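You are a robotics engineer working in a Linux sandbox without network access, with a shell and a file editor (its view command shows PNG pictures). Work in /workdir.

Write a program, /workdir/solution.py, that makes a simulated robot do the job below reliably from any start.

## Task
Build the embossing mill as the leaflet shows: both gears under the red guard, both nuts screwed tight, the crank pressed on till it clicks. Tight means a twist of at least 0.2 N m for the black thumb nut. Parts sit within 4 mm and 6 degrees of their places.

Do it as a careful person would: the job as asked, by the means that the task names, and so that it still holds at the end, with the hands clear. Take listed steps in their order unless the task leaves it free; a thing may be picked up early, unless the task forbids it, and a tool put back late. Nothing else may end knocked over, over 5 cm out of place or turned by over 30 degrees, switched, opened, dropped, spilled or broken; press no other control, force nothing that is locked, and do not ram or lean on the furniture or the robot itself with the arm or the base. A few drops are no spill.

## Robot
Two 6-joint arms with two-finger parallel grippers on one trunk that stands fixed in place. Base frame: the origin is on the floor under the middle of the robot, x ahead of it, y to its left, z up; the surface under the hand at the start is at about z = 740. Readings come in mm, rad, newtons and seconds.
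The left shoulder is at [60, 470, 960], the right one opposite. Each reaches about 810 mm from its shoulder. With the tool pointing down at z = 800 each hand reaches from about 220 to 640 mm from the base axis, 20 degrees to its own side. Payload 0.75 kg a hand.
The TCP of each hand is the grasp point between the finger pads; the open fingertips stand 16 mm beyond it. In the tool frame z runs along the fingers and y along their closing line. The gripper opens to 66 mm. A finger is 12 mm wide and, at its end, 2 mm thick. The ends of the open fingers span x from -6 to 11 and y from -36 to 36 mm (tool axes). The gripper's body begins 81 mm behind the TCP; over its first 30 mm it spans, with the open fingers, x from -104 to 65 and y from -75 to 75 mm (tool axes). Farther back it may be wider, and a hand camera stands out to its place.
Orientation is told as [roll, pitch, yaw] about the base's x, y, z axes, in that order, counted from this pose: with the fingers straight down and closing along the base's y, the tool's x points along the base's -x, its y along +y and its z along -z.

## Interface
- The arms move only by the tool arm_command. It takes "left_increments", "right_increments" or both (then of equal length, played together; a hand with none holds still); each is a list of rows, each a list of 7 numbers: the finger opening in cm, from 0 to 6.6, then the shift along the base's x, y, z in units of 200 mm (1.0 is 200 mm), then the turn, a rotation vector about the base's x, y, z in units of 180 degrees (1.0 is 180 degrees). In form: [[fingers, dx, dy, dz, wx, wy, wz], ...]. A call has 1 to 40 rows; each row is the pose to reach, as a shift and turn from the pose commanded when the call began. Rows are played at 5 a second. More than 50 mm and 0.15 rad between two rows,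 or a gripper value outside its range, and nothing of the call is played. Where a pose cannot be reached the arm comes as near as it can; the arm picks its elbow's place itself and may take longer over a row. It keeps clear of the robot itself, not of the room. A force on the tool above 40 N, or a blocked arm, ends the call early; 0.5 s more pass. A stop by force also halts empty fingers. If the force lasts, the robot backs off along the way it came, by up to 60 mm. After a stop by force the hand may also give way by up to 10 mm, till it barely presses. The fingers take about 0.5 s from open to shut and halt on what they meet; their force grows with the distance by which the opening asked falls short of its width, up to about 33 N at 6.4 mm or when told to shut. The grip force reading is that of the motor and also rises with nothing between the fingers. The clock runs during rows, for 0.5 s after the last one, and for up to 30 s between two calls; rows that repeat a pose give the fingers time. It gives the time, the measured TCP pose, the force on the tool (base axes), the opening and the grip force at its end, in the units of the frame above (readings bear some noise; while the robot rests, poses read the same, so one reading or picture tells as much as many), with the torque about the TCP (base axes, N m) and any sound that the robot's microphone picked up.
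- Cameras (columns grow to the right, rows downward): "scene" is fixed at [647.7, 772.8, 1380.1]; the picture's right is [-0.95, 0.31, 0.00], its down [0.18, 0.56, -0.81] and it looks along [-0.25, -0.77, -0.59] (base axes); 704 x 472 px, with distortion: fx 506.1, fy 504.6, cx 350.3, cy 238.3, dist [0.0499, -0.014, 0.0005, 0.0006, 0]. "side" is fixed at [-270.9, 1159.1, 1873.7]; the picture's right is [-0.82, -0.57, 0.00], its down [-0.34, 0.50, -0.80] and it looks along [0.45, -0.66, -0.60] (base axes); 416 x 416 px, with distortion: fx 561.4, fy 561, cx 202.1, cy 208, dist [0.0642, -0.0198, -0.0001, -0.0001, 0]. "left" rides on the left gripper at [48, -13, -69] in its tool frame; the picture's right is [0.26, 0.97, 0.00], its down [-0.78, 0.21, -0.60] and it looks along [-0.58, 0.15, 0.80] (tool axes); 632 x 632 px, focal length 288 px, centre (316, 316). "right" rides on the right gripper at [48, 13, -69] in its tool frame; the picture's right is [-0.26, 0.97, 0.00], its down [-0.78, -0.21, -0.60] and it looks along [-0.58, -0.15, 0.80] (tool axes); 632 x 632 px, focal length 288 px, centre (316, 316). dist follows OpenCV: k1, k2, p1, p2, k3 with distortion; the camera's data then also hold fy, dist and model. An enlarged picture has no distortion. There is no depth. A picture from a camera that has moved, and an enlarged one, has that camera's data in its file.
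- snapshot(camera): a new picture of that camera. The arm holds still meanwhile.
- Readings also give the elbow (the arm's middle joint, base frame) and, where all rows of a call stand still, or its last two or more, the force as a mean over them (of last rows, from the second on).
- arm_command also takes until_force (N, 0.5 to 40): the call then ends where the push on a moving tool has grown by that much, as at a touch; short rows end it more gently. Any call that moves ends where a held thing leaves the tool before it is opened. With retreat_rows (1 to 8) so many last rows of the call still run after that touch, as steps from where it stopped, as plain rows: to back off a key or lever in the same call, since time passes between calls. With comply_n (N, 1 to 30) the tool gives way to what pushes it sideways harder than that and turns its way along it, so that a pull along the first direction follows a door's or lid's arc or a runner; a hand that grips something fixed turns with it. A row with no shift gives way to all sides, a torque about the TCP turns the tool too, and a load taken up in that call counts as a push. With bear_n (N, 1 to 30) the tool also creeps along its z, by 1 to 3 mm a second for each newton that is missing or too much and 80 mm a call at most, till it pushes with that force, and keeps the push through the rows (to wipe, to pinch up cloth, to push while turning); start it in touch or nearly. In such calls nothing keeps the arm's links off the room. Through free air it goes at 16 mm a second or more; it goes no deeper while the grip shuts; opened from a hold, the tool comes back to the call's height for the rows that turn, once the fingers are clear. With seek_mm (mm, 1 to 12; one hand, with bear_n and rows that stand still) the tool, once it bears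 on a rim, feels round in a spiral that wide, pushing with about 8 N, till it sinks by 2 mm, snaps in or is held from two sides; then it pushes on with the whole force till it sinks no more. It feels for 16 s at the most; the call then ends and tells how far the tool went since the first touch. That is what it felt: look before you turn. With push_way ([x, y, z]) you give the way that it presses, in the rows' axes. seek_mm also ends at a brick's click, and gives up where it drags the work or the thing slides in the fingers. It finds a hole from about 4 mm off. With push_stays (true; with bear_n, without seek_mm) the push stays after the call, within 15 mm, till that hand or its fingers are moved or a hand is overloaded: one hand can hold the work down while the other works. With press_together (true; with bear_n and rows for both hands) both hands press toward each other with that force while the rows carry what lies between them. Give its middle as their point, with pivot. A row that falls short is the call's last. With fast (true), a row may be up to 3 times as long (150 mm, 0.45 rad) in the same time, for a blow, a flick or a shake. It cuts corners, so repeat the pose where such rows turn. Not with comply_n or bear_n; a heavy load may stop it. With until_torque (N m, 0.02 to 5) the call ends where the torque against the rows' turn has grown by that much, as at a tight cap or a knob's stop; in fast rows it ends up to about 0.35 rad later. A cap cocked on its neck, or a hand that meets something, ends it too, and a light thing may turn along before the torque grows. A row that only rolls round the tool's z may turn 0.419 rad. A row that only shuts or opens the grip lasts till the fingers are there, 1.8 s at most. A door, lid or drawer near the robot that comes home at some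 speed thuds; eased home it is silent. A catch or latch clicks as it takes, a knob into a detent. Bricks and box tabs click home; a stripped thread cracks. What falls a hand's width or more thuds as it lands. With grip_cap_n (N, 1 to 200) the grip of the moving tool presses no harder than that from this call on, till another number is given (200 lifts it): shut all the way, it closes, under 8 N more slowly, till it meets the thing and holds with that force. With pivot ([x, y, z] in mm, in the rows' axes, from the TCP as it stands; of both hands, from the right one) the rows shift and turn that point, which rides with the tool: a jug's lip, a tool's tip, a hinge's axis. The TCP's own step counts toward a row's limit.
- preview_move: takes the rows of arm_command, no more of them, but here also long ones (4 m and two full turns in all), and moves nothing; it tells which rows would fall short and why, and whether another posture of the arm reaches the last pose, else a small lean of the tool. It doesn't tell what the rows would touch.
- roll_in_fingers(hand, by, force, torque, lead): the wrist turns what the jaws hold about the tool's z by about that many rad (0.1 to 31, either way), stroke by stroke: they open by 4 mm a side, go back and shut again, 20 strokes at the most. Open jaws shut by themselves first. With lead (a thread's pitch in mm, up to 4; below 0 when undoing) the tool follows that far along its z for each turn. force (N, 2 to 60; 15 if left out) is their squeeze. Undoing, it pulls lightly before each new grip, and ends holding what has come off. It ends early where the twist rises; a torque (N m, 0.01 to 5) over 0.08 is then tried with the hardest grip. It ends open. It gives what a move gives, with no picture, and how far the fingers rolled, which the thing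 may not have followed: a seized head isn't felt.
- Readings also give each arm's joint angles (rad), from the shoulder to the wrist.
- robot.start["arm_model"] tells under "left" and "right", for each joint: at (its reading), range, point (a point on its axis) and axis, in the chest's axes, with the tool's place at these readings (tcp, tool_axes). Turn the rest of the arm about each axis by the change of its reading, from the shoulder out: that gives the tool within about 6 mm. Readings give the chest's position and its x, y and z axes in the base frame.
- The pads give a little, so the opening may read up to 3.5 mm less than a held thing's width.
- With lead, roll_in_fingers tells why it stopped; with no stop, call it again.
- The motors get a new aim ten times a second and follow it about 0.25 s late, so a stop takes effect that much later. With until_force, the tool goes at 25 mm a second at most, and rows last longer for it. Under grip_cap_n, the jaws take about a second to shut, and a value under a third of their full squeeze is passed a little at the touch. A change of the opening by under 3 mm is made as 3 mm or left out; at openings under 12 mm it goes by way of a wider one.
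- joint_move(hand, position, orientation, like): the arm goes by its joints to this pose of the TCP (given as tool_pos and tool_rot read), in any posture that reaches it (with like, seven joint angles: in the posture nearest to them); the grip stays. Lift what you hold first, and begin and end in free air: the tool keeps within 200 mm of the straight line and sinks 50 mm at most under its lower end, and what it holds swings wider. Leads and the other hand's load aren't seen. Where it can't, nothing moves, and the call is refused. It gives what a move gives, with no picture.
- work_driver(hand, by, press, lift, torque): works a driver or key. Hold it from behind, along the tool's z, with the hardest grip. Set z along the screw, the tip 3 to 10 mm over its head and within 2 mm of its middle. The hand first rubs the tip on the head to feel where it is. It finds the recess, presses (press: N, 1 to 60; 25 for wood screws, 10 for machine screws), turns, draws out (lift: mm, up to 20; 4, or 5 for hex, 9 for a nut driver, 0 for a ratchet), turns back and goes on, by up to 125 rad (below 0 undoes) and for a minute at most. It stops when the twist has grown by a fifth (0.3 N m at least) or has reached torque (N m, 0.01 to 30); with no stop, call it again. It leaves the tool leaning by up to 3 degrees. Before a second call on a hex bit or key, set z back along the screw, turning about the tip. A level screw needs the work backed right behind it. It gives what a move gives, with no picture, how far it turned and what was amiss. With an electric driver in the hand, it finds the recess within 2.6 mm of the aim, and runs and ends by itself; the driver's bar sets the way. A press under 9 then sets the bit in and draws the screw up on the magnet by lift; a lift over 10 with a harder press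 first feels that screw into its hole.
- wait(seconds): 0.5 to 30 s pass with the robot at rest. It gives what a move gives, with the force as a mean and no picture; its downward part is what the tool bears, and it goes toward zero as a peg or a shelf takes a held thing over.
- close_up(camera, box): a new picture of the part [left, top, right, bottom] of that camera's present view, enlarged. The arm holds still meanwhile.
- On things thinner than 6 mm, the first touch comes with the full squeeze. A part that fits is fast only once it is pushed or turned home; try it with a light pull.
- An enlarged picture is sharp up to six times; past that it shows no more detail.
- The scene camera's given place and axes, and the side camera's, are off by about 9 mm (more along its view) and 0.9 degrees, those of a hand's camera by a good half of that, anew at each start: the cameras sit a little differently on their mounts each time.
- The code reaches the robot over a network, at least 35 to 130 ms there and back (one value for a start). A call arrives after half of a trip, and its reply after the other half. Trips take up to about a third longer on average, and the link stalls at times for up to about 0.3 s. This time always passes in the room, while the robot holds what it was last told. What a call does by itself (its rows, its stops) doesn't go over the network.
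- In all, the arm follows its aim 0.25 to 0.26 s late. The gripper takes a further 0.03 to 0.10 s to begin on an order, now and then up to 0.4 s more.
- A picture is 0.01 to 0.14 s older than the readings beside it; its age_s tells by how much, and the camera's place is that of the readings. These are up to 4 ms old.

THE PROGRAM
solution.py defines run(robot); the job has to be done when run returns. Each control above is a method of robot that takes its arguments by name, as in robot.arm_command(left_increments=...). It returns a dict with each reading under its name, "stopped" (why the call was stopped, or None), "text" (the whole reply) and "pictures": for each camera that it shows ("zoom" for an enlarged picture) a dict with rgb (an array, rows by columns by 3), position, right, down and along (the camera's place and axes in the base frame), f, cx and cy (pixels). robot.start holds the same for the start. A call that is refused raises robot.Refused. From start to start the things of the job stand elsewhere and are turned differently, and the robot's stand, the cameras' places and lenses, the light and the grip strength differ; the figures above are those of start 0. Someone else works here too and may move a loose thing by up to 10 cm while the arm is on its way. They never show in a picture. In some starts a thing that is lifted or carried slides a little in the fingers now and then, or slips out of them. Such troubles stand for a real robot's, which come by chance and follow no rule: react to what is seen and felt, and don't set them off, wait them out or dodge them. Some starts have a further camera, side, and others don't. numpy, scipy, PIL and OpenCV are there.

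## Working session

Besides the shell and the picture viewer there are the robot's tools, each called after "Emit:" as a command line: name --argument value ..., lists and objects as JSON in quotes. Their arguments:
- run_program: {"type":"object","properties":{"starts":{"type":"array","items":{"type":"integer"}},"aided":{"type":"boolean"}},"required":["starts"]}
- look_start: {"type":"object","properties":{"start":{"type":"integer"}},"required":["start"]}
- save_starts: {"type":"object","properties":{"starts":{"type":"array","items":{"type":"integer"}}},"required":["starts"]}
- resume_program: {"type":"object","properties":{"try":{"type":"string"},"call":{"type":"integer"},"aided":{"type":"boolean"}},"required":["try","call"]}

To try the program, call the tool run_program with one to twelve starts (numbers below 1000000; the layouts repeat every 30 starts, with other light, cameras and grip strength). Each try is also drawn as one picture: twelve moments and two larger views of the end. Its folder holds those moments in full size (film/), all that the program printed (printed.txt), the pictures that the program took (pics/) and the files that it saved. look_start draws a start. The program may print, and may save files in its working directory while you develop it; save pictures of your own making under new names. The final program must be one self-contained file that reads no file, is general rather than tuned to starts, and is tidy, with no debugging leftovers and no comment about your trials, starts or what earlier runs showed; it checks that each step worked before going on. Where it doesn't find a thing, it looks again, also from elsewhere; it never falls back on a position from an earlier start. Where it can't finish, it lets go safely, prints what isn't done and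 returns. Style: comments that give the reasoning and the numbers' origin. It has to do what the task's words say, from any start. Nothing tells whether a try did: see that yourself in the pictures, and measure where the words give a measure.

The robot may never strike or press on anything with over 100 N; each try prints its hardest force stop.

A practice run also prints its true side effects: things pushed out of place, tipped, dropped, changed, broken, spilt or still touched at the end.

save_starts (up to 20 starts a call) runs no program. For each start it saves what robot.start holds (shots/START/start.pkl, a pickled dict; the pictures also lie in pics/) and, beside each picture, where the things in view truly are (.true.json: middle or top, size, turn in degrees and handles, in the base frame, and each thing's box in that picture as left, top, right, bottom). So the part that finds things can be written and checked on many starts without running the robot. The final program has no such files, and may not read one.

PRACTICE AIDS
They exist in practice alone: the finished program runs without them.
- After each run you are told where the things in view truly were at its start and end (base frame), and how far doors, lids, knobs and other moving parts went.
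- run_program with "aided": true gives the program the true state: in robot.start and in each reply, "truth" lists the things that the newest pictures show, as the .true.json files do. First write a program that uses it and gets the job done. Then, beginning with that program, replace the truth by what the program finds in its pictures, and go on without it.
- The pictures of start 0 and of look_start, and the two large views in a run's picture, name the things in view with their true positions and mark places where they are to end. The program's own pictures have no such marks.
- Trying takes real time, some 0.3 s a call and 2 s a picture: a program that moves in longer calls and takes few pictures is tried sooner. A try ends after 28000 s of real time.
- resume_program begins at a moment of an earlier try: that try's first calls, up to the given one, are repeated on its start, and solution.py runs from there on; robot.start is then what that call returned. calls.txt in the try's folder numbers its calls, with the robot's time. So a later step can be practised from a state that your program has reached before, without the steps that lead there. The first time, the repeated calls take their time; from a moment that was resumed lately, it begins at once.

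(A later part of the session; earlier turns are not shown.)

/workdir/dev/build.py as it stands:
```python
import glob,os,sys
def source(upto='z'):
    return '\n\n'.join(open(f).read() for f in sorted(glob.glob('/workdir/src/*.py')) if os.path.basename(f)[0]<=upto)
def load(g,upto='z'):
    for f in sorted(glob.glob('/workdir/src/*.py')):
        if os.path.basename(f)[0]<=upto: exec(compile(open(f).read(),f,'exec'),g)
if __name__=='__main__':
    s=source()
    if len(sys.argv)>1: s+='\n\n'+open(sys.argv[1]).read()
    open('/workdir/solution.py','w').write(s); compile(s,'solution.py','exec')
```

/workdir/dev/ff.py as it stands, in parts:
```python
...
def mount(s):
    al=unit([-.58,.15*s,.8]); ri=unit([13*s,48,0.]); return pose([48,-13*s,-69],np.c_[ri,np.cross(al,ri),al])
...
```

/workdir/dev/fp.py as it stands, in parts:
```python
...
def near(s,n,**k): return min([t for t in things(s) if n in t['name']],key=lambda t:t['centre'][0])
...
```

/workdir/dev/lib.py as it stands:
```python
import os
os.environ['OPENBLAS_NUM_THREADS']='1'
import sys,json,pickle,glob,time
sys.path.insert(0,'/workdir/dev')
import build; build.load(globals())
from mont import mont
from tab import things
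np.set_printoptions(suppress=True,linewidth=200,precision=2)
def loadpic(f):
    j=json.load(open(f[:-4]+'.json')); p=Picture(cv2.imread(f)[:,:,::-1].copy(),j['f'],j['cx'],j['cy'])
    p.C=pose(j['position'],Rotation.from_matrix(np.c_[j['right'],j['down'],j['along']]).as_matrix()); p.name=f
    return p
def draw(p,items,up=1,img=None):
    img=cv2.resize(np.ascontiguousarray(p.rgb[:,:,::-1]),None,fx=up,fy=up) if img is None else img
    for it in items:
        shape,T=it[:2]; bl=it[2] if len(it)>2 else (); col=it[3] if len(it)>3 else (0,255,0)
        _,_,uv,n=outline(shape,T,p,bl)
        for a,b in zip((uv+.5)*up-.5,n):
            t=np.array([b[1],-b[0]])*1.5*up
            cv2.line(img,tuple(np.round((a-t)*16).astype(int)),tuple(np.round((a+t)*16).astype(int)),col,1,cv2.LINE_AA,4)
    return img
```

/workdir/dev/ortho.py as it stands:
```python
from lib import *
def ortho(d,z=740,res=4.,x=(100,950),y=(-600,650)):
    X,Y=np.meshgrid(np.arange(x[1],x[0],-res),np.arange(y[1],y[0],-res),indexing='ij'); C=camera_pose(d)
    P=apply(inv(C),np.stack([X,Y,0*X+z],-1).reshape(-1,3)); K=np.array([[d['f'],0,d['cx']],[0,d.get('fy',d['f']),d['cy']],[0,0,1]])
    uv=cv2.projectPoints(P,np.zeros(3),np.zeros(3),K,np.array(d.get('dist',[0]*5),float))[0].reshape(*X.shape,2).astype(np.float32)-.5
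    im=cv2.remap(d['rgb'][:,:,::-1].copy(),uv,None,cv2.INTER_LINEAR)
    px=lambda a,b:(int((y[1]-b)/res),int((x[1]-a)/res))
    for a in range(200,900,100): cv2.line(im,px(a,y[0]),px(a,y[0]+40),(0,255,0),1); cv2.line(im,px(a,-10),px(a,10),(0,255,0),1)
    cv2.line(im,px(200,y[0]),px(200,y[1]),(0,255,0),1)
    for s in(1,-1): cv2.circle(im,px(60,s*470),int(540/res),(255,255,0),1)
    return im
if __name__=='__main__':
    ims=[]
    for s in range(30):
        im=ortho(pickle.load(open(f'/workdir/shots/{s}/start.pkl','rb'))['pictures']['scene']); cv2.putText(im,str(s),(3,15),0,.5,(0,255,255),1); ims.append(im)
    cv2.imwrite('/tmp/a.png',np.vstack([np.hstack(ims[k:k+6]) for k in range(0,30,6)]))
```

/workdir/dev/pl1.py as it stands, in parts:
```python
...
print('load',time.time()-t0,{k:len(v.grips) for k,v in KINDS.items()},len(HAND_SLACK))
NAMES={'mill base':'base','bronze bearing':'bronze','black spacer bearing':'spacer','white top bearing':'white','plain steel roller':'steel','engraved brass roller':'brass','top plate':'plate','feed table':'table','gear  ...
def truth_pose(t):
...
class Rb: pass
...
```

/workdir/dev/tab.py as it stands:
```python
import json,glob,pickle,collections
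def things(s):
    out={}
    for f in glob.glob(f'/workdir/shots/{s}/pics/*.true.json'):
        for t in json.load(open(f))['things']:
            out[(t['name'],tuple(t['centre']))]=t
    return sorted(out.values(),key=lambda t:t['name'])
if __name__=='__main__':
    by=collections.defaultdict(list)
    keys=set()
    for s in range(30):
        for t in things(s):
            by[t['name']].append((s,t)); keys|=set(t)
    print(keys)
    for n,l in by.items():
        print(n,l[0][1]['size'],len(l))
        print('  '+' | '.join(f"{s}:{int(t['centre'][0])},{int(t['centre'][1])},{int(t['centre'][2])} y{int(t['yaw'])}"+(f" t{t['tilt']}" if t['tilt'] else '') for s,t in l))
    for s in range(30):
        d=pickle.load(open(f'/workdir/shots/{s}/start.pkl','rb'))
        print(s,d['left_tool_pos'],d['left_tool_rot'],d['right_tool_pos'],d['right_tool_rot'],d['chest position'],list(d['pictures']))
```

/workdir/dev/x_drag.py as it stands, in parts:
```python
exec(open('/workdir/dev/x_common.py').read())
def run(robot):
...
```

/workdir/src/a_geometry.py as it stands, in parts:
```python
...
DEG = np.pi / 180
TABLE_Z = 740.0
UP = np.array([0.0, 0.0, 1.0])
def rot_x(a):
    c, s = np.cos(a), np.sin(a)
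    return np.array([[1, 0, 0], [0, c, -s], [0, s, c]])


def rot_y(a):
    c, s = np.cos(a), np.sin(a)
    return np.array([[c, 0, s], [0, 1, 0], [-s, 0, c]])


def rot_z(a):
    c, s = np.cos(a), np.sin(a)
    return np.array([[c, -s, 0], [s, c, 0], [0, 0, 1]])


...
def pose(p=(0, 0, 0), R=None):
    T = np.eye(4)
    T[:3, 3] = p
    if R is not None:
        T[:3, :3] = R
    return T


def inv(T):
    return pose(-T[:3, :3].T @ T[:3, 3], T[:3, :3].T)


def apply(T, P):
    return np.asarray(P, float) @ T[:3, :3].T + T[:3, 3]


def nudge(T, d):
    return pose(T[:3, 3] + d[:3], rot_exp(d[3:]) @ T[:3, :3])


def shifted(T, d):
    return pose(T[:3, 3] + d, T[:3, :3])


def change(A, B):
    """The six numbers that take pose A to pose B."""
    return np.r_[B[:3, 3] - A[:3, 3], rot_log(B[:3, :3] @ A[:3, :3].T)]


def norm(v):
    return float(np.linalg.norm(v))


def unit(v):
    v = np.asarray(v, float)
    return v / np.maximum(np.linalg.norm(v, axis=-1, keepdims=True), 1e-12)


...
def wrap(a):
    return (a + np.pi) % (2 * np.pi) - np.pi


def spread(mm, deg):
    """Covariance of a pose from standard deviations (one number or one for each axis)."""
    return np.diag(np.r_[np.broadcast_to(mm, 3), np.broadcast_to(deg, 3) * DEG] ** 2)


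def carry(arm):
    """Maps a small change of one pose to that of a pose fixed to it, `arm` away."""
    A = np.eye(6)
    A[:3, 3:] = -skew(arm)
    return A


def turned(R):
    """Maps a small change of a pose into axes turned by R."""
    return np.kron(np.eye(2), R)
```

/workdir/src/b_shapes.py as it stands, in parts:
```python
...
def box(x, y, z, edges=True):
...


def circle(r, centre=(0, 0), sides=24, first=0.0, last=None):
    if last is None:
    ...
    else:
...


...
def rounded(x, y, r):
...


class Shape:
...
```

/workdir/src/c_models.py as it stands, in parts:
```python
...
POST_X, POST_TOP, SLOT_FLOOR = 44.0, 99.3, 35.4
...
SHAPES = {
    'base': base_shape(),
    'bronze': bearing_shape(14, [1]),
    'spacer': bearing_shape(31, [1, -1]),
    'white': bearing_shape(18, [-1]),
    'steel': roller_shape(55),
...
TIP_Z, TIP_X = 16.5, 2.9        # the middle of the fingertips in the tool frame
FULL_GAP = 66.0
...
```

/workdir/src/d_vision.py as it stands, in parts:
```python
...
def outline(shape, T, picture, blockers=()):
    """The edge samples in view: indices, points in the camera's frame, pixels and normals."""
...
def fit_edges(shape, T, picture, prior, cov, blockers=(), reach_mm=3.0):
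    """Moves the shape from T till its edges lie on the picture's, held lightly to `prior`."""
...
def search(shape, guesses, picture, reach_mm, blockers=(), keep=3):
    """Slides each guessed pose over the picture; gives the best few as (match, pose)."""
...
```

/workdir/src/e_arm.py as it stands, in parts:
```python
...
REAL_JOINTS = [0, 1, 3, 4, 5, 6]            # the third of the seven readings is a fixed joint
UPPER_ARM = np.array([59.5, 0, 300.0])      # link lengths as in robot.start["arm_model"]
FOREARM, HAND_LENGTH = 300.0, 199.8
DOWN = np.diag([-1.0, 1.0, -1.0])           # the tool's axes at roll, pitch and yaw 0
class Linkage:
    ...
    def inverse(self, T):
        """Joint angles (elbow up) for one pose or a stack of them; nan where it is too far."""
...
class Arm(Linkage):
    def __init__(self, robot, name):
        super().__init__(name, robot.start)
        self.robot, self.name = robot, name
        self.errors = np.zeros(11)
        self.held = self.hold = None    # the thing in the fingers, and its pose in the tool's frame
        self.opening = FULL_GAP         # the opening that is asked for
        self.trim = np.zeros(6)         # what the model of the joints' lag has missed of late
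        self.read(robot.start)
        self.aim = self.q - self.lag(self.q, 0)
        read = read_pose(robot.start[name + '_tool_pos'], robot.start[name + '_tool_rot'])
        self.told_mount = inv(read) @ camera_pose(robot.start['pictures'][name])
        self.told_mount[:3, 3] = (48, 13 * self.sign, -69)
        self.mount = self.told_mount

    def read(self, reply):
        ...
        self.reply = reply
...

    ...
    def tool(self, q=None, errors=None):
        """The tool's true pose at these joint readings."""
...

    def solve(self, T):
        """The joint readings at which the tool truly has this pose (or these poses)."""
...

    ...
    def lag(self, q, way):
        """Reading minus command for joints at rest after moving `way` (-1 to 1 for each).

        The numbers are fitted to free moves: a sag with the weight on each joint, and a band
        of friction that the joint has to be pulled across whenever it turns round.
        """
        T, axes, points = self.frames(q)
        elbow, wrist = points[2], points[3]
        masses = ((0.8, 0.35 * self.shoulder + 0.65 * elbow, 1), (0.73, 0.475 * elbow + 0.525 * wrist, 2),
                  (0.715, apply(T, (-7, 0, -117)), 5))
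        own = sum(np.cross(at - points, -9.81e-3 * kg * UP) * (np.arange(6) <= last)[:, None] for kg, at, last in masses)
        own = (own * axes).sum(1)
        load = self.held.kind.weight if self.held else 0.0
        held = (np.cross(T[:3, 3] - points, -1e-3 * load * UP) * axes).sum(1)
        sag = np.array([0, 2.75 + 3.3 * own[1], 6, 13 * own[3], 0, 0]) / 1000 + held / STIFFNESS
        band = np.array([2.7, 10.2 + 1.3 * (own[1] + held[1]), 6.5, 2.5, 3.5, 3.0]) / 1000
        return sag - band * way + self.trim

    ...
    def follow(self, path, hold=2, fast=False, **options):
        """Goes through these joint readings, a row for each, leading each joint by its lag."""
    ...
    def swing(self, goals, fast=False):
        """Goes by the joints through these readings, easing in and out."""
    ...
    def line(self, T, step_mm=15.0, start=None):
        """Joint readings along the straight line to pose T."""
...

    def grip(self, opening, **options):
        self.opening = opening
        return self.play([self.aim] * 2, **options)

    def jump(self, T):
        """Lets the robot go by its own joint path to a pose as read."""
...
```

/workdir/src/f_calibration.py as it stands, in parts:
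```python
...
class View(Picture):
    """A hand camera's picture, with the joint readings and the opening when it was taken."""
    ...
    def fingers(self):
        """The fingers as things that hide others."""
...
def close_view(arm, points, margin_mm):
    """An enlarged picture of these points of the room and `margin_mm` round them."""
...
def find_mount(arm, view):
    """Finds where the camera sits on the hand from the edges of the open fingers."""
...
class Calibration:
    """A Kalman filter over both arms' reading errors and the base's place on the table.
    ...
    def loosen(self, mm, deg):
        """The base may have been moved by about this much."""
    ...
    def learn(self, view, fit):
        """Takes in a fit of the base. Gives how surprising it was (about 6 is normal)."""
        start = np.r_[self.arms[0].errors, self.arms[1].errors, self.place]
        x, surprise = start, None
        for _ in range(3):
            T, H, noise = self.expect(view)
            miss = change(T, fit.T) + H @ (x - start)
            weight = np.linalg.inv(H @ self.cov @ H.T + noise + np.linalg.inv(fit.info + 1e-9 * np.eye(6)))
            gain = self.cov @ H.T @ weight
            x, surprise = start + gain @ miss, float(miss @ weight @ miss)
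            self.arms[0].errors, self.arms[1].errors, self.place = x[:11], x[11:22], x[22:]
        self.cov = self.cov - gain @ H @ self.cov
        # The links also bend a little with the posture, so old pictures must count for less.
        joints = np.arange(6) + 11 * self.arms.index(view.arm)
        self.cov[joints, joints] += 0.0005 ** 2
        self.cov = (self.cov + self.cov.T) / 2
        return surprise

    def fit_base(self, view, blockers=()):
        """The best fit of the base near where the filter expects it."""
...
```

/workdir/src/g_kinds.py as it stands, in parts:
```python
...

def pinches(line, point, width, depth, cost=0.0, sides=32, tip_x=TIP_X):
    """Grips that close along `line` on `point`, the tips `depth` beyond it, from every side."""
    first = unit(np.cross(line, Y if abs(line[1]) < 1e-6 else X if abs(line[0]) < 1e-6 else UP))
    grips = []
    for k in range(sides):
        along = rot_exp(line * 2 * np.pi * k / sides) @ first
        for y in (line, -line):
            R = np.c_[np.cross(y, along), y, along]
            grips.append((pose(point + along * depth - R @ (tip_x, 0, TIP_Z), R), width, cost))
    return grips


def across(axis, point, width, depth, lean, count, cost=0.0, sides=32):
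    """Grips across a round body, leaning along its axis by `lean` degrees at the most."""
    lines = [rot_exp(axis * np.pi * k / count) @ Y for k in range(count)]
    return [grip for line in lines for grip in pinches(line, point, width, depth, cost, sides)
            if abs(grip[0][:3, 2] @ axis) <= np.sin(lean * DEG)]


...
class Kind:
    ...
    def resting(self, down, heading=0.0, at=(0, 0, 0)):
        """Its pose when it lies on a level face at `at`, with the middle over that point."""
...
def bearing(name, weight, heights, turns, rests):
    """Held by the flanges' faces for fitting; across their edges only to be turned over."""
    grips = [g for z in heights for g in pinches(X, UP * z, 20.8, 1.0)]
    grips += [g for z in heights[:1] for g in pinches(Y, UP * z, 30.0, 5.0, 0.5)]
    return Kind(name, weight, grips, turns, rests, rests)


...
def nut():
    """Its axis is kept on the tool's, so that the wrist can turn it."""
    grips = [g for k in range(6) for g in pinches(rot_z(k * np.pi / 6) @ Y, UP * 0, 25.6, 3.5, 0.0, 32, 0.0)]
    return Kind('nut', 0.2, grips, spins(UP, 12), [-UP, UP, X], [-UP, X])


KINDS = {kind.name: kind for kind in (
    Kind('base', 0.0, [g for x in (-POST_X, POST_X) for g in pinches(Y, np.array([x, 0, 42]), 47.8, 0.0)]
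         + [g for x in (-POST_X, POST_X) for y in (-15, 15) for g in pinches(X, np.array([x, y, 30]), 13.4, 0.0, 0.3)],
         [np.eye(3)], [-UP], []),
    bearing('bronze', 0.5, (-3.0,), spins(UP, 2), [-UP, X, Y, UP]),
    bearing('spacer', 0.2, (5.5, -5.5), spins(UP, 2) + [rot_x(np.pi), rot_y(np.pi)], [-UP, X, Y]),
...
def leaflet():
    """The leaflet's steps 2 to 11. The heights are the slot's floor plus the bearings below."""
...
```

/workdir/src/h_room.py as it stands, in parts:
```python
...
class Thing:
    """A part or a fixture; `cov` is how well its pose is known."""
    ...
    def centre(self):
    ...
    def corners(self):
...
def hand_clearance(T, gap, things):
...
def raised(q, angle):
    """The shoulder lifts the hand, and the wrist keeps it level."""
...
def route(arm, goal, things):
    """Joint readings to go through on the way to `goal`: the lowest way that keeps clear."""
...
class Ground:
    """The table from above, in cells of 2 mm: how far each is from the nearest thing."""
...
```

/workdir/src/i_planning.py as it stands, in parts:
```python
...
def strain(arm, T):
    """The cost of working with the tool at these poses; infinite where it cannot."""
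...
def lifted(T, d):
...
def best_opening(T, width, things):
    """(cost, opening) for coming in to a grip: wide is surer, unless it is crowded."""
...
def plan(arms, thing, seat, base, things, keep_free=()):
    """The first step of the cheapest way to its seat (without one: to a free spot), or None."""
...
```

```bash
cd /workdir && python3 - <<'E'
f='/workdir/src/g_kinds.py'; s=open(f).read()
s=s.replace('''def pinches(line, point, width, depth, cost=0.0, sides=32, tip_x=TIP_X):
    """Grips that close along `line` on `point`, the tips `depth` beyond it, from every side."""
''','''def pinches(line, point, width, depth, cost=0.0, low=False, tip_x=TIP_X, sides=32):
    """Grips that close along `line` on `point`, the tips `depth` beyond it, from every side.

    On a `low` part, slanting grips go less deep, for a corner of the tips then hangs lower.
    """
''').replace('''        for y in (line, -line):
            R = np.c_[np.cross(y, along), y, along]
            grips.append((pose(point + along * depth - R @ (tip_x, 0, TIP_Z), R), width, cost))
''','''        tips = point + along * (depth - 5 * low * abs(np.sin(4 * np.pi * k / sides)))
        for y in (line, -line):
            R = np.c_[np.cross(y, along), y, along]
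            grips.append((pose(tips - R @ (tip_x, 0, TIP_Z), R), width, cost))
''').replace("count, cost=0.0, sides=32):","count):").replace("pinches(line, point, width, depth, cost, sides)","pinches(line, point, width, depth)")
s=s.replace("pinches(X, UP * z, 20.8, 1.0)]","pinches(X, UP * z, 20.8, 1.0, low=name == 'bronze')]").replace("30.0, 5.0, 0.5)]","30.0, 5.0, 0.5, low=True)]").replace("25.6, 3.5, 0.0, 32, 0.0)]","25.6, 3.5, low=True, tip_x=0.0)]")
open(f,'w').write(s)
f='/workdir/src/e_arm.py'; s=open(f).read()
s=s.replace("""        load = self.held.kind.weight if self.held else 0.0
        held = (np.cross(T[:3, 3] - points, -1e-3 * load * UP) * axes).sum(1)
""","""        load = self.resistance - UP * (self.held.kind.weight if self.held else 0.0)
        held = (np.cross(T[:3, 3] - points, load / 1000) * axes).sum(1)
""").replace("""        self.opening = FULL_GAP ""","""        self.resistance = np.zeros(3)   # N, a force on the tool that the next move has to overcome
        self.opening = FULL_GAP """)
s=s.replace('''    def grip(self, opening''','''    def settle(self, T, mm=0.8, tries=3):
        """Goes straight to T, and steps again till the readings are that near. Gives the miss."""
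        for _ in range(tries):
            stopped = self.follow(self.line(T))
            miss = change(self.tool(), T)
            note('settle', miss[:3], miss[3:] / DEG, (self.q - self.solve(T)) * 1000, stopped or '')
            if stopped or (norm(miss[:3] * (1, 1, 0.7)) < mm and norm(miss[3:]) < 0.01 * max(mm, 1)):
                break
        return miss

    def grip(self, opening''')
open(f,'w').write(s)
E
cat > src/j_seeing.py <<'E'
# ----------------------------------------------------------------------------------------
# Finding a part's pose in the hand cameras' pictures.
# ----------------------------------------------------------------------------------------

GOOD_FIT = 0.5      # true fits score 0.6 to 0.9, false ones stay under 0.45


def screens(view, target, things):
    """The fingers and the other things that may hide some of `target`, in the camera's frame."""
    back = inv(view.camera())
    aim = apply(back, target.centre())
    found = view.fingers()
    for thing in things:
        at = apply(back, thing.centre())
        nearest = aim * np.clip(at @ aim / (aim @ aim), 0, 1)
        if thing is not target and norm(at - nearest) < thing.shape.radius + target.shape.radius:
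            found.append((thing.shape, back @ thing.T, 0.3))
    return found


def refine(shape, T, cov, camera, view, blockers, slide=0.0):
    """Improves a pose and its covariance by one picture, taken from `camera` in the same frame.

    With `slide` the shape is also sought that many mm to the sides. Gives (score, pose, cov).
    """
    back = inv(camera)
    R = turned(back[:3, :3])
    prior, cov = back @ T, R @ cov @ R.T
    starts = [prior] + ([S for _, S in search(shape, [prior], view, slide, blockers)] if slide else [])
    fit = max((fit_edges(shape, S, view, prior, cov, blockers, 2.0) for S in starts), key=lambda fit: fit.score)
    return fit.score, camera @ fit.T, R.T @ np.linalg.inv(np.linalg.inv(cov) + fit.info) @ R


def lying_poses(kind, at, rests):
    """The part lying in each of these ways at the point `at`, at every heading that differs."""
    poses = []
    for down in rests:
        same = sum(R @ down @ down > 0.99 for R in kind.turns)
        count = 1 if same > 2 else (24 if kind.shape.radius < 35 else 36) // same
        poses += [kind.resting(down, 2 * np.pi * k / count / same, at) for k in range(count)]
    return poses


def find(kind, view, at, reach_mm, blockers, rests=None):
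    """Seeks a part in any of its ways of lying, with its middle near the point `at`."""
    camera, shape = view.camera(), kind.shape
    ray = unit(at - camera[:3, 3])
    guesses = []
    for T in lying_poses(kind, (0, 0, TABLE_Z + 5), rests or kind.rests):
        middle = apply(T, shape.middle)
        guesses.append(inv(camera) @ shifted(T, at + ray * (middle[2] - at[2]) / ray[2] - middle))
    best = (0.0, None, None)
    for _, S in search(shape, guesses, view, reach_mm, blockers, keep=4):
        best = max(best, refine(shape, camera @ S, spread((4, 4, 7), (8, 8, 8)), camera, view, blockers),
                   key=lambda result: result[0])
    return best
E
cat > src/k_dragging.py <<'E'
# ----------------------------------------------------------------------------------------
# The base is too heavy to lift, and mostly stands beyond where a hand can work from straight
# above. So it is first slid to a place that both arms reach, with the crank's end to the right.
# Pulled by a post it swings round like a trailer, so pulls at the two ends also turn it.
# ----------------------------------------------------------------------------------------

WORKPLACE = np.array([290.0, 20.0, -90 * DEG])
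FOOT_MIDDLE, FOOT_SPREAD = np.array([-8.0, 0.0]), 80.0      # of its friction, fitted to pulls
DRAG_N = 13.0
FOOTPRINT = rounded((-84, 64), (-72, 72), 8.3)
FOOTPRINT = np.vstack([FOOTPRINT[::2]] + [np.linspace(a, b, 8)[1:-1] for a, b in
                                          zip(FOOTPRINT[4::5], np.roll(FOOTPRINT, -5, 0)[::5])])


def flat_turn(points, heading):
    c, s = np.cos(heading), np.sin(heading)
    return np.stack([c * points[..., 0] - s * points[..., 1], s * points[..., 0] + c * points[..., 1]], -1)


def dragged(place, pin, step):
    """The base's place (x, y, heading) after its point `pin` has been pulled by a short step."""
    lever = flat_turn(pin - FOOT_MIDDLE, place[..., 2])
    turn = (lever[..., 0] * step[..., 1] - lever[..., 1] * step[..., 0]) / (FOOT_SPREAD ** 2 + (lever ** 2).sum(-1))
    at = place[..., :2] + flat_turn(pin, place[..., 2]) + step
    heading = place[..., 2] + turn
    return np.concatenate([at - flat_turn(pin, heading), heading[..., None]], -1)


def misplacement(place):
    """In mm of pulling still to do: a radian of turning takes about 200."""
    return (np.linalg.norm(place[..., :2] - WORKPLACE[:2], axis=-1) + 200 * abs(wrap(place[..., 2] - WORKPLACE[2])))


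def plan_pulls(place, arms, ground):
    """First pulls (pin, step, count of steps) of the best series, found by a beam search."""
    pins = np.repeat([(POST_X, 0.0), (-POST_X, 0.0)], 24, 0)
    steps = np.tile(circle(10.0, sides=24), (2, 1))
    shoulders = np.array([arm.shoulder[:2] for arm in arms])

    def room(places):
        return ground.room(places[..., None, :2] + flat_turn(FOOTPRINT, places[..., None, 2])).min(-1)

    def reach(places):
        at = places[..., :2] + flat_turn(pins, places[..., 2])
        return np.linalg.norm(at[..., None, :] - shoulders, axis=-1)

    beam, paid, firsts, series = place[None], np.zeros(1), None, []
    for _ in range(7):
        places = np.repeat(beam[:, None], 48, 1)
        allowed, cost = reach(places) < 665, np.repeat(paid[:, None], 48, 1) + 12
        least = np.minimum(room(beam), 8)[:, None] - 1
        found = []
        for count in range(1, 23):
            places = dragged(places, pins, steps)
            spare, far = room(places), reach(places)
            allowed &= (far < 665) & ((spare >= least) & (places[..., 0] > 262))[..., None]
            cost = cost + 0.5 + 0.3 * (18 - spare).clip(0, None) + 0.03 * (far.min(-1) - 590).clip(0, None)
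            parent, pull = np.nonzero(allowed.any(-1))
            first = pull * 100 + count if firsts is None else firsts[parent]
            found.append((places[parent, pull], cost[parent, pull], first))
        places, cost, first = (np.concatenate(column) for column in zip(*found))
        if not len(cost):
            break
        merit = cost + misplacement(places)
        order = np.argsort(merit)
        cells = np.c_[places[order, :2] / 25, wrap(places[order, 2]) / 0.2].round()
        order = order[np.sort(np.unique(cells, axis=0, return_index=True)[1])][:60]
        beam, paid, firsts = places[order], cost[order], first[order]
        series += zip(paid + 2 * misplacement(beam), misplacement(beam), firsts)
    return [(left, pins[first // 100], steps[first // 100], first % 100) for _, left, first in sorted(series)]
E
cat > dev/pl2.py <<'E'
from pl1 import *
import ortho
def mats(s):
    d=pickle.load(open(f'/workdir/shots/{s}/start.pkl','rb')); out=[]
    st=[t for t in things(s) if 'steel' in t['name']][0]; 
    return [Thing(MAT,pose((*st['centre'][:2],740),rot_z(st['yaw']*DEG+np.pi)))]
MAT=Shape([box((-35,205),(-175,85),(0,8))],(),50)
for s in range(30):
    r=Rb(); r.start=pickle.load(open(f'/workdir/shots/{s}/start.pkl','rb')); arms=[Arm(r,h) for h in('left','right')]
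    th=[Thing(SHAPES[k],T,KINDS[k]) for k,T in map(truth_pose,things(s))]
    base=[t for t in th if t.kind.name=='base'][0]; th.remove(base); place=np.r_[base.T[:2,3],np.arctan2(base.T[1,0],base.T[0,0])]
    g=Ground([Thing(base.shape,pose((*WORKPLACE[:2],740),rot_z(WORKPLACE[2])))]); n=len(th); th=[t for t in th if g.room(t.corners()[:,:2]).min()>45]
    ground=Ground(th+mats(s)); out=[]; t0=time.time()
    for k in range(12):
        if misplacement(place)<45: break
        pl=plan_pulls(place,arms,ground)
        if not pl: out.append('none'); break
        left,pin,step,cnt=pl[0]
        for _ in range(cnt): place=dragged(place,pin,step)
        out.append(int(cnt))
    print(s,'clear',n-len(th),out,place*[1,1,57.3],round(time.time()-t0,1))
E
cd dev; python3 pl2.py
```

```text
load 1.8230586051940918 {'base': 156, 'bronze': 128, 'spacer': 192, 'white': 128, 'steel': 336, 'brass': 336, 'plate': 320, 'nut': 384, 'guard': 437, 'table': 582, 'crank': 218} 1765
0 clear 1 [20, 7] [289.32  10.83 -89.84] 1.5
1 clear 2 [17, 18, 6] [291.43  22.62 -89.99] 2.5
2 clear 1 [22, 22, 17, 6] [291.67  23.56 -90.33] 3.2
3 clear 2 [13, 22, 9] [278.65   3.79 -85.82] 2.3
4 clear 0 [16, 8] [294.21  24.09 -91.88] 1.4
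5 clear 3 [16, 22, 13] [290.12  20.42 270.4 ] 2.1
6 clear 1 ['none'] [603.44 -31.12  99.01] 0.0
7 clear 1 [21, 21, 8, 3] [292.04  17.84 270.05] 3.2
8 clear 1 [18, 22, 17, 9] [292.28  17.81 -89.91] 3.3
9 clear 0 [22, 15, 22, 8] [283.8   19.14 -90.58] 3.1
10 clear 1 [22, 22, 15, 11] [294.25  17.4  -89.72] 3.1
11 clear 1 [16, 19] [284.27   9.72 -91.65] 1.5
12 clear 2 [21, 22, 8] [294.46  19.73 -89.92] 2.3
13 clear 1 [13, 20] [285.99  18.82 -90.33] 1.5
14 clear 0 [22, 21, 16, 10] [287.87  19.56 -90.26] 2.4
15 clear 0 [5, 22, 7] [283.72  20.01 -89.84] 1.9
16 clear 0 [19, 12, 10] [292.38  24.94 -90.18] 1.9
17 clear 1 [21, 21, 14, 6] [289.51  19.98 269.93] 3.3
18 clear 1 [22, 4, 4] [289.69  20.16 -89.38] 2.2
19 clear 3 [22, 20] [295.84  38.34 -86.14] 1.5
20 clear 3 [16, 6, 6] [292.24  20.36 -90.06] 2.4
21 clear 2 [22, 18, 18, 7] [291.89  15.34 -90.01] 3.4
22 clear 2 [20, 12] [289.4   15.58 -89.19] 1.9
23 clear 1 [13, 22, 5] [286.35  23.36 269.71] 2.4
24 clear 0 [12, 21] [274.68  28.6  -96.47] 1.4
25 clear 1 [18, 14] [285.71  22.46 -89.62] 1.7
26 clear 0 [19, 14] [288.4   24.24 -90.68] 1.8
27 clear 1 ['none'] [576.99 -18.38 -26.  ] 0.0
28 clear 2 [15, 22, 7] [297.46  17.45 266.85] 2.2
29 clear 1 [16, 12] [289.29  20.79 -91.75] 1.8
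```

```bash
cd /workdir && sed -i 's/reach(places) < 665/reach(places) < 715/; s/(far < 665)/(far < 715)/' src/k_dragging.py && cat > src/l_hands.py <<'E'
# ----------------------------------------------------------------------------------------
# Getting about, looking, picking up and putting down.
# ----------------------------------------------------------------------------------------

class Setback(Exception):
    """A step did not work out; the job looks again and plans anew."""


def backed(T, mm):
    return shifted(T, -mm * T[:3, 2])


class Hands:
    def __init__(self, robot):
        self.robot = robot
        self.arms = [Arm(robot, 'left'), Arm(robot, 'right')]
        self.calibration = Calibration(self.arms)
        self.base = Thing(SHAPES['base'], self.calibration.base(), KINDS['base'])
        self.things = []
        self.busy = None            # the arm that is not parked

    def others(self, thing):
        return [other for other in self.things if other is not thing]

    def parking(self, arm):
        """High over its own side, out of the other arm's way."""
        return pose((330, -400 * arm.sign, 1080), DOWN)

    def park(self):
        if self.busy:
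            arm, self.busy = self.busy, None
            arm.swing(route(arm, arm.inverse(self.parking(arm)), self.things), fast=True)

    def travel(self, arm, T):
        if self.busy is not arm:
            self.park()
        self.busy = arm
        goal = arm.solve(T)
        if np.isnan(goal).any():
            raise Setback('out of reach')
        stopped = arm.swing(route(arm, goal, self.things), fast=not arm.held)
        note('travel', change(arm.tool(), T)[:3], (arm.q - goal) * 1000, stopped or '')
        if stopped:
            raise Setback(stopped)

    # --- looking ---

    def in_the_way(self, view, thing):
        if view.arm.held:
            view.arm.held.T = view.arm.tool(view.q) @ view.arm.hold
        return screens(view, thing, self.things)

    def see_base(self, arm):
        view = close_view(arm, self.base.corners(), 20)
        fit = self.calibration.fit_base(view, self.in_the_way(view, self.base))
        note('base', round(fit.score, 2), fit.count, show=(view, self.base.shape, fit.T))
        if fit.score < GOOD_FIT:
            return False
        surprise = self.calibration.learn(view, fit)
        note('   surprise', surprise, self.calibration.place * (1, 1, 1 / DEG))
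        self.base.T = self.calibration.base()
        for thing in self.things:
            if thing.fitted is not None:
                thing.T = self.base.T @ thing.fitted
        return True

    def see(self, arm, thing, slide):
        """Looks at a thing that should be about where it was. Gives how far off it is, or None."""
        view = close_view(arm, thing.corners(), slide + 8)
        cov = thing.cov + spread(0.4 * slide, 0.5 * slide)
        score, T, cov = refine(thing.shape, thing.T, cov, view.camera(), view, self.in_the_way(view, thing), slide)
        note('see', thing.kind.name, round(score, 2), change(thing.T, T)[:3], change(thing.T, T)[3:] / DEG, T[:3, 3],
             show=(view, thing.shape, inv(view.camera()) @ T))
        if score < GOOD_FIT:
            return None
        moved = np.linalg.norm(apply(T, thing.shape.corners) - thing.corners(), axis=1).max()
        thing.T, thing.cov = T, cov
        return moved

    def see_held(self, arm, view=None, slide=3.0):
        """Measures how the part sits in the fingers."""
        thing = arm.held
        view = view or close_view(arm, apply(arm.tool() @ arm.hold, thing.shape.corners), 8)
        # Between the fingers it can slide and swing, but hardly go sideways.
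        pinch = carry(arm.hold[:3, 3] - (TIP_X, 0, TIP_Z - 2))
        cov = pinch @ spread((2, 0.4, 2), (1.5, 5, 1.5)) @ pinch.T
        score, hold, _ = refine(thing.shape, arm.hold, cov, arm.mount, view, self.in_the_way(view, thing), slide)
        note('held', round(score, 2), change(arm.hold, hold)[:3], change(arm.hold, hold)[3:] / DEG, arm.gap,
             show=(view, thing.shape, inv(arm.mount) @ hold))
        if score >= GOOD_FIT:
            arm.hold = hold
        return score >= GOOD_FIT

    # --- gripping ---

    def approach(self, arm, thing, g):
        """Brings the open hand to a little before the grip."""
        T, others = thing.T @ thing.kind.grips[g], self.others(thing)
        arm.opening = best_opening(T, thing.kind.widths[g], others)[1]
        for back in (75, 50, BACK_OFF):
            start = backed(T, back)
            if np.isfinite(strain(arm, start[None])[0]) and all(
                    hand_clearance(backed(T, b), arm.opening, others) > 3 for b in range(back, 30, -15)):
                break
        self.travel(arm, start)

    def close_on(self, arm, thing, g):
        width = thing.kind.widths[g]
        arm.settle(thing.T @ thing.kind.grips[g], 1.0)
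        arm.grip(0)
        note('gap', arm.gap, width)
        if not width - 4.5 < arm.gap < width + 3.5:
            arm.grip(min(width + 12, FULL_GAP))
            self.withdraw(arm)
            raise Setback('the fingers did not close on it')

    def pick(self, arm, thing, g):
        G = thing.kind.grips[g]
        self.approach(arm, thing, g)
        moved = self.see(arm, thing, 8)
        if moved is None or moved > 9:
            raise Setback('it is not where it was')
        arm.follow(arm.line(backed(thing.T @ G, 16)))
        moved = self.see(arm, thing, 3)
        if moved is None or moved > 5:
            self.withdraw(arm)
            raise Setback('it is not where it was')
        self.close_on(arm, thing, g)
        # Shutting centres the part and squares it to the fingers; the rest of the miss stays.
        miss = change(inv(G), inv(arm.tool()) @ thing.T)
        arm.held, arm.hold = thing, nudge(inv(G), miss * (1, 0, 1, 0, 1, 0))
        arm.follow(arm.line(shifted(arm.tool(), UP * 40)))
        if not self.see_held(arm):
            raise Setback('it is not in the fingers')

    def withdraw(self, arm, mm=45.0):
        """Draws the open hand back along its fingers, or as much of that as it can."""
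        for way in (backed(arm.tool(), mm), shifted(arm.tool(), UP * mm)):
            path = arm.line(way)
            if not np.isnan(path).any():
                return arm.follow(path, hold=0)
        return arm.swing([raised(arm.q, mm / 500)])

    def let_go(self, arm, spare=7.0):
        thing = arm.held
        thing.T, thing.cov = arm.tool() @ arm.hold, spread(2, 4)
        arm.held = None
        arm.grip(min(arm.gap + spare, FULL_GAP))

    def put_down(self, arm, place):
        thing = arm.held
        self.travel(arm, shifted(place, UP * 35) @ inv(arm.hold))
        if not self.see_held(arm):
            raise Setback('it is not in the fingers')
        arm.settle(shifted(place, UP * 6) @ inv(arm.hold), 1.5)
        arm.follow(arm.line(shifted(place, -UP * 0.5) @ inv(arm.hold), 2.5))
        self.let_go(arm, 10)
        self.withdraw(arm)
        if self.see(arm, thing, 5) is None:
            raise Setback('it did not stay as it was put')

    # --- sliding the base ---

    def pull(self, pin, step, count):
        """Makes one pull, or as much of it as a hand can follow. False if none can begin it."""
        kind, others = self.base.kind, self.others(self.base)
        near = np.flatnonzero(abs(apply_each(kind.grips, (TIP_X, 0, TIP_Z))[:, 0] - pin[0]) < 5)
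        pins = apply_each(kind.grips[near], (TIP_X, 0, TIP_Z))[:, :2]
        places = [np.tile(self.calibration.place, (len(near), 1))]
        for _ in range(count):
            places.append(dragged(places[-1], pins, step))
        tools = np.array([[self.calibration.base(p) for p in row] for row in places]) @ kind.grips[near]
        options = []
        for arm in self.arms:
            costs = strain(arm, tools)
            costs[0] += strain(arm, lifted(tools[0], -50 * tools[0, :, :3, 2]))
            costs[1:][abs(np.diff(arm.solve(tools)[..., 5], axis=0)) > 1] = np.inf
            costs = np.maximum.accumulate(costs)
            for k, n in enumerate(np.isfinite(costs).sum(0) - 1):
                if n >= min(count, 3):
                    options.append((costs[n, k] + kind.costs[near[k]] + 0.4 * (count - n), arm, k, n))
        for _, arm, k, n in sorted(options, key=lambda option: option[0]):
            if min(hand_clearance(T, 60, others) for T in tools[:n + 1:2, k]) > 4:
                break
        else:
            return False
        g = near[k]
        note('pull', arm.name, pin, step, count, n, kind.widths[g], np.arccos(-tools[0, k, 2, 2]) / DEG)
        arm.opening = min(kind.widths[g] + 16, FULL_GAP)
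        start = next(T for T in (backed(tools[0, k], mm) for mm in (85, 70, 50)) if np.isfinite(strain(arm, T[None])[0]))
        self.travel(arm, start)
        if not self.see_base(arm):
            raise Setback('the base is not where it was')
        arm.follow(arm.line(backed(self.base.T @ kind.grips[g], 10)), hold=0)
        self.close_on(arm, self.base, g)
        for first in range(0, n, 5):
            places = [self.calibration.place]
            for _ in range(min(5, n - first)):
                places.append(dragged(places[-1], pins[k], step))
            path = arm.solve(np.array([self.calibration.base(p) for p in places[1:]]) @ kind.grips[g])
            if np.isnan(path).any() or abs(path[:, 5] - arm.q[5]).max() > 1:
                break
            arm.resistance = np.r_[-DRAG_N * unit(step), 0]
            stopped = arm.follow(path, hold=1)
            T = arm.tool() @ inv(kind.grips[g])
            note('  pulled', change(arm.tool(), arm.tool(path[-1]))[:3], arm.force, arm.gap, places[-1] * (1, 1, 1 / DEG), stopped or '')
            self.calibration.place = np.r_[T[:2, 3], places[-1][2] + wrap(np.arctan2(T[1, 0], T[0, 0]) - places[-1][2])]
            self.calibration.loosen(4, 4)
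            self.base.T = self.calibration.base()
            if not self.see_base(arm) or stopped or arm.gap < kind.widths[g] - 4:
                break
        arm.resistance = np.zeros(3)
        arm.follow([arm.q], hold=0)
        arm.grip(min(kind.widths[g] + 16, FULL_GAP))
        self.withdraw(arm, 80)
        self.calibration.loosen(2, 2)
        if not self.see_base(arm):
            raise Setback('the base is not where it was')
        return True
E
python3 - <<'E'
f='/workdir/src/a_geometry.py'; s=open(f).read()
s=s.replace('''def nudge(T, d):''','''def apply_each(poses, point):
    return poses[..., :3, :3] @ np.asarray(point, float) + poses[..., :3, 3]


def nudge(T, d):''')
open(f,'w').write(s)
E
cat > dev/x_common.py <<'E'
import os,pickle,sys,time,json
sys.path.insert(0,'/workdir/dev')
from tab import things as true_things
np.set_printoptions(suppress=True,linewidth=200,precision=1,floatmode='fixed')
START=int(os.getcwd().split('start')[-1].split('_')[0]); LOG=open('log.txt','w'); os.makedirs('fit',exist_ok=True)
class Counted:
    calls=0; clock=0
    def __init__(s,robot): s.r=robot; s.start=robot.start; s.Refused=robot.Refused
    def __getattr__(s,k):
        f=getattr(s.r,k)
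        def g(**kw):
            Counted.calls+=1; r=f(**kw); Counted.clock=r.get('clock',Counted.clock) if isinstance(r,dict) else Counted.clock; return r
        return g
NSHOW=[0]
def note(*a,show=None):
    tag=''
    if show and show[2] is not None:
        view,shape,T=show; img=np.ascontiguousarray(view.rgb[:,:,::-1]); _,_,uv,n=outline(shape,T,view,view.fingers())
        for p,b in zip(uv,n):
            t=np.array([b[1],-b[0]])*2; cv2.line(img,tuple(np.round((p-t)*16).astype(int)),tuple(np.round((p+t)*16).astype(int)),(0,255,0),1,cv2.LINE_AA,4)
        NSHOW[0]+=1; tag=f'#{NSHOW[0]}'; cv2.imwrite(f'fit/{NSHOW[0]:03d}.jpg',img)
    print(f'{Counted.calls}',*[round(float(x),2) if isinstance(x,(float,np.floating)) else x for x in a],tag,file=LOG,flush=True)
def said(r): return ' | '.join(l for l in r['text'].split('\n') if not l.startswith(('left_','right_','chest','clock','left j','right j')))
NAMES={'mill base':'base','bronze bearing':'bronze','black spacer bearing':'spacer','white top bearing':'white','plain steel roller':'steel','engraved brass roller':'brass','top plate':'plate','feed table':'table','gear guard':'guard','black thumb nut':'nut','crank':'crank'}
def truth_pose(t):
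    k=NAMES[t['name']]; S=SHAPES[k]; y=t['yaw']*DEG; R=rot_z(y)
    if k in('steel','brass'): R=rot_z(y+np.pi/2)
    if k=='crank': R=rot_z(y-np.pi/2)@rot_x(np.pi/2)
    return k,pose(np.array(t['centre'])-R@S.middle,R)
class Saver(pickle.Pickler):
    def persistent_id(s,o):
        if isinstance(o,Counted): return 'robot'
        if isinstance(o,Kind): return 'kind '+o.name
        if isinstance(o,Shape):
            for k,v in SHAPES.items():
                if v is o: return 'shape '+k
        if isinstance(o,type) and o.__name__ in globals() and globals()[o.__name__] is o: return 'class '+o.__name__
def checkpoint(job,name):
    Saver(open(f'ck_{Counted.calls}.pkl','wb')).dump(job); note('CHECKPOINT',name,Counted.clock,round(time.process_time()))
def restore(robot,path):
    class L(pickle.Unpickler):
        def persistent_load(s,p): return robot if p=='robot' else {'kind':KINDS,'shape':SHAPES,'class':globals()}[p.split()[0]][p.split()[1]]
    Counted.calls=int(path.split('ck_')[1][:-4]); return L(open(path,'rb')).load()
def resumed(robot):
    """the checkpoint whose time matches this resumed start, if any"""
    if robot.start.get('clock',0)<1 and 'arm_model' in robot.start and robot.start.get('clock',1)==0: return None
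    job=restore(robot,json.load(open('/workdir/dev/resume.json'))[str(START)])
    robot.start=pickle.load(open(f'/workdir/shots/{START%30}/start.pkl','rb')); return job
def view_pose(a,p,dist,tilt,roll=0,side=0):
    d=p-a.shoulder; h=np.arctan2(d[1],d[0])+side
    R=rot_z(h)@rot_y(-tilt)@rot_z(roll)@DOWN
    v=R@unit([-.15,0,1]); cam=p-v*dist
    return pose(cam-R@a.mount[:3,3],R)
def look_poses(job,a,p,cands):
    for c in cands:
        T=view_pose(a,p,*c)
        if strain(a,T[None])[0]<3 and hand_clearance(T,66,job.things)>15 and T[2,3]>850: yield T
def setup(job):
    for a in job.arms:
        note('mount',find_mount(a,View(a,job.robot.start['pictures'][a.name]))); a.jump(job.parking(a))
    for t in true_things(START%30):
        k,T=truth_pose(t)
        if k=='base':
            c=job.calibration; c.place=np.r_[T[:2,3],t['yaw']*DEG]; c.cov[22:,22:]=np.diag([100,100,.01]); job.base.T=c.base(); job.things.append(job.base)
        else: job.things.append(Thing(SHAPES[k],T,KINDS[k],spread(4,4)))
    for a in job.arms:
        for T in list(look_poses(job,a,job.base.centre(),[(330,.5,0,0),(280,.6,1.2,.4),(280,.6,-1.2,-.4),(330,.8,0,0),(330,.9,.5,0)]))[:3]:
            job.travel(a,T); job.see_base(a)
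def refind(job,t):
    a=job.arms[int(t.centre()[1]<-100)]
    T=next(look_poses(job,a,t.centre(),[(230,.3,0,0),(230,.6,0,0),(260,.8,0,0),(300,.9,0,0)])); job.travel(a,T)
    v=close_view(a,t.centre()[None],t.shape.radius+25); sc,T,cov=find(t.kind,v,t.centre(),15,job.in_the_way(v,t))
    note('find',t.kind.name,sc,apply(T,t.shape.middle)-t.centre(),T[2,:3],show=(v,t.shape,inv(v.camera())@T)); t.T,t.cov=T,cov
def drag(job):
    place=Thing(job.base.shape,job.calibration.base(WORKPLACE)); g=Ground([place])
    for t in job.others(job.base):
        if g.room(t.corners()[:,:2]).min()<45:
            refind(job,t); st=plan(job.arms,t,None,job.base.T,job.things,[place]); job.pick(st.arm,t,st.grip); job.put_down(st.arm,st.goal)
    for k in range(8):
        if misplacement(job.calibration.place)<45: break
        for left,pin,step,count in plan_pulls(job.calibration.place,job.arms,Ground(job.others(job.base))):
            if job.pull(pin,step,count): break
E
cat > dev/x_asm1.py <<'E'
exec(open('/workdir/dev/x_common.py').read())
def local_base(job,arm,seat):
    thing=arm.held; entry=apply(job.base.T@seat.T,thing.shape.corners[thing.shape.corners@seat.way<thing.shape.low@seat.way+20])+job.base.T[:3,:3]@seat.way*seat.rise
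    view=close_view(arm,np.vstack([entry]),22)
    job.see_held(arm,view,0)
    B=job.base.T; A=carry(B[:3,3]-entry.mean(0))
    sc,T,_=refine(job.base.shape,B,A@spread(1.2,.25)@A.T,view.camera(),view,job.in_the_way(view,job.base))
    note('local',sc,apply(T@inv(B),entry.mean(0))-entry.mean(0),change(B,T)[3:]/DEG,show=(view,job.base.shape,inv(view.camera())@T))
    return T,inv(T)@arm.tool(view.q)@arm.hold
def fit(job,arm,seat,goal):
    thing=arm.held; name=thing.kind.name
    def at(B,h): return B@shifted(goal,seat.way*h)@inv(arm.hold)
    job.travel(arm,at(job.base.T,seat.rise+25)); job.see_held(arm); job.see_base(arm)
    arm.follow(arm.line(at(job.base.T,seat.rise+5)))
    for k in range(4):
        B,P=local_base(job,arm,seat); e=change(shifted(goal,seat.way*(seat.rise+4)),P); note('  ERR',e[:3],e[3:]/DEG)
        if norm(e[:3]-seat.way*(e[:3]@seat.way))<.5 and norm(e[3:])<.015: break
        arm.settle(at(B,seat.rise+4),.5,1)
    arm.follow(arm.line(at(B,max(seat.rise-5,seat.early)),2.)); note('  down',change(at(B,seat.rise-5),arm.tool())[:3],arm.force)
    B,P=local_base(job,arm,seat); e=change(goal,P); note('  IN',e[:3],e[3:]/DEG,'rise',seat.rise)
    if e[:3]@seat.way>seat.rise-2: raise Setback('stuck')
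    arm.follow(arm.line(at(B,seat.early),5.)); note('  seat',change(at(B,seat.early),arm.tool())[:3],arm.force)
    job.let_go(arm); job.withdraw(arm,30+seat.rise); thing.fitted=goal; thing.T=job.base.T@goal; seat.thing=thing; job.see_base(arm); job.see(arm,thing,3)
def run(robot):
    robot=Counted(robot); job=resumed(robot)
    if not job:
        job=Hands(robot); job.seats=leaflet(); setup(job); checkpoint(job,'setup'); drag(job); checkpoint(job,'dragged')
    for seat in job.seats[:9]:
        if seat.thing: continue
        for k in range(4):
            ts=[t for t in job.things if t.kind is seat.kind and t.fitted is None]
            t=min(ts,key=lambda t:(lambda s:s.cost if s else 99)(plan(job.arms,t,seat,job.base.T,job.things))); refind(job,t)
            st=plan(job.arms,t,seat,job.base.T,job.things); note('PLAN',seat.kind.name,st.cost,st.arm.name,st.final)
            job.pick(st.arm,t,st.grip)
            if st.final: checkpoint(job,'holding '+seat.kind.name); fit(job,st.arm,seat,st.goal); break
            job.put_down(st.arm,st.goal)
        checkpoint(job,'done '+seat.kind.name)
E
python3 dev/build.py dev/x_asm1.py && python3 - <<'E'
import sys; sys.path.insert(0,'/workdir/dev')
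from tab import things
for s in range(30): print(s,[(t['name'].split()[-2] if 'bearing' in t['name'] else t['name'].split()[-1],t['tilt']) for t in things(s) if t['tilt']>3 and 'roller' not in t['name'] and 'crank' not in t['name']],end=' ')
E
```

```text
0 [] 1 [] 2 [('nut', 40), ('bronze', 23), ('table', 73), ('top', 22)] 3 [('guard', 90)] 4 [('spacer', 90), ('spacer', 22), ('bronze', 19), ('table', 71), ('guard', 90)] 5 [('top', 20)] 6 [('spacer', 90), ('table', 71)] 7 [('spacer', 22), ('table', 73)] 8 [('table', 73), ('guard', 81)] 9 [('table', 71)] 10 [('spacer', 22), ('table', 73)] 11 [('spacer', 22), ('guard', 90), ('top', 90)] 12 [('table', 73), ('table', 73), ('top', 29)] 13 [('guard', 90), ('top', 22)] 14 [('guard', 80)] 15 [] 16 [('nut', 34), ('table', 73), ('guard', 90)] 17 [('spacer', 22)] 18 [('nut', 43), ('nut', 18)] 19 [('spacer', 22), ('nut', 36), ('bronze', 28), ('table', 71), ('top', 90)] 20 [('bronze', 24), ('guard', 90)] 21 [] 22 [('bronze', 28), ('table', 73)] 23 [('nut', 18), ('guard', 90), ('top', 17), ('top', 90)] 24 [('nut', 38)] 25 [('spacer', 22), ('nut', 18), ('table', 71)] 26 [('spacer', 90), ('nut', 39), ('bronze', 20), ('table', 71)] 27 [('nut', 18), ('bronze', 23)] 28 [('spacer', 90), ('nut', 39), ('table', 71), ('table', 71)] 29 [('spacer', 90), ('table', 71)] 
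```

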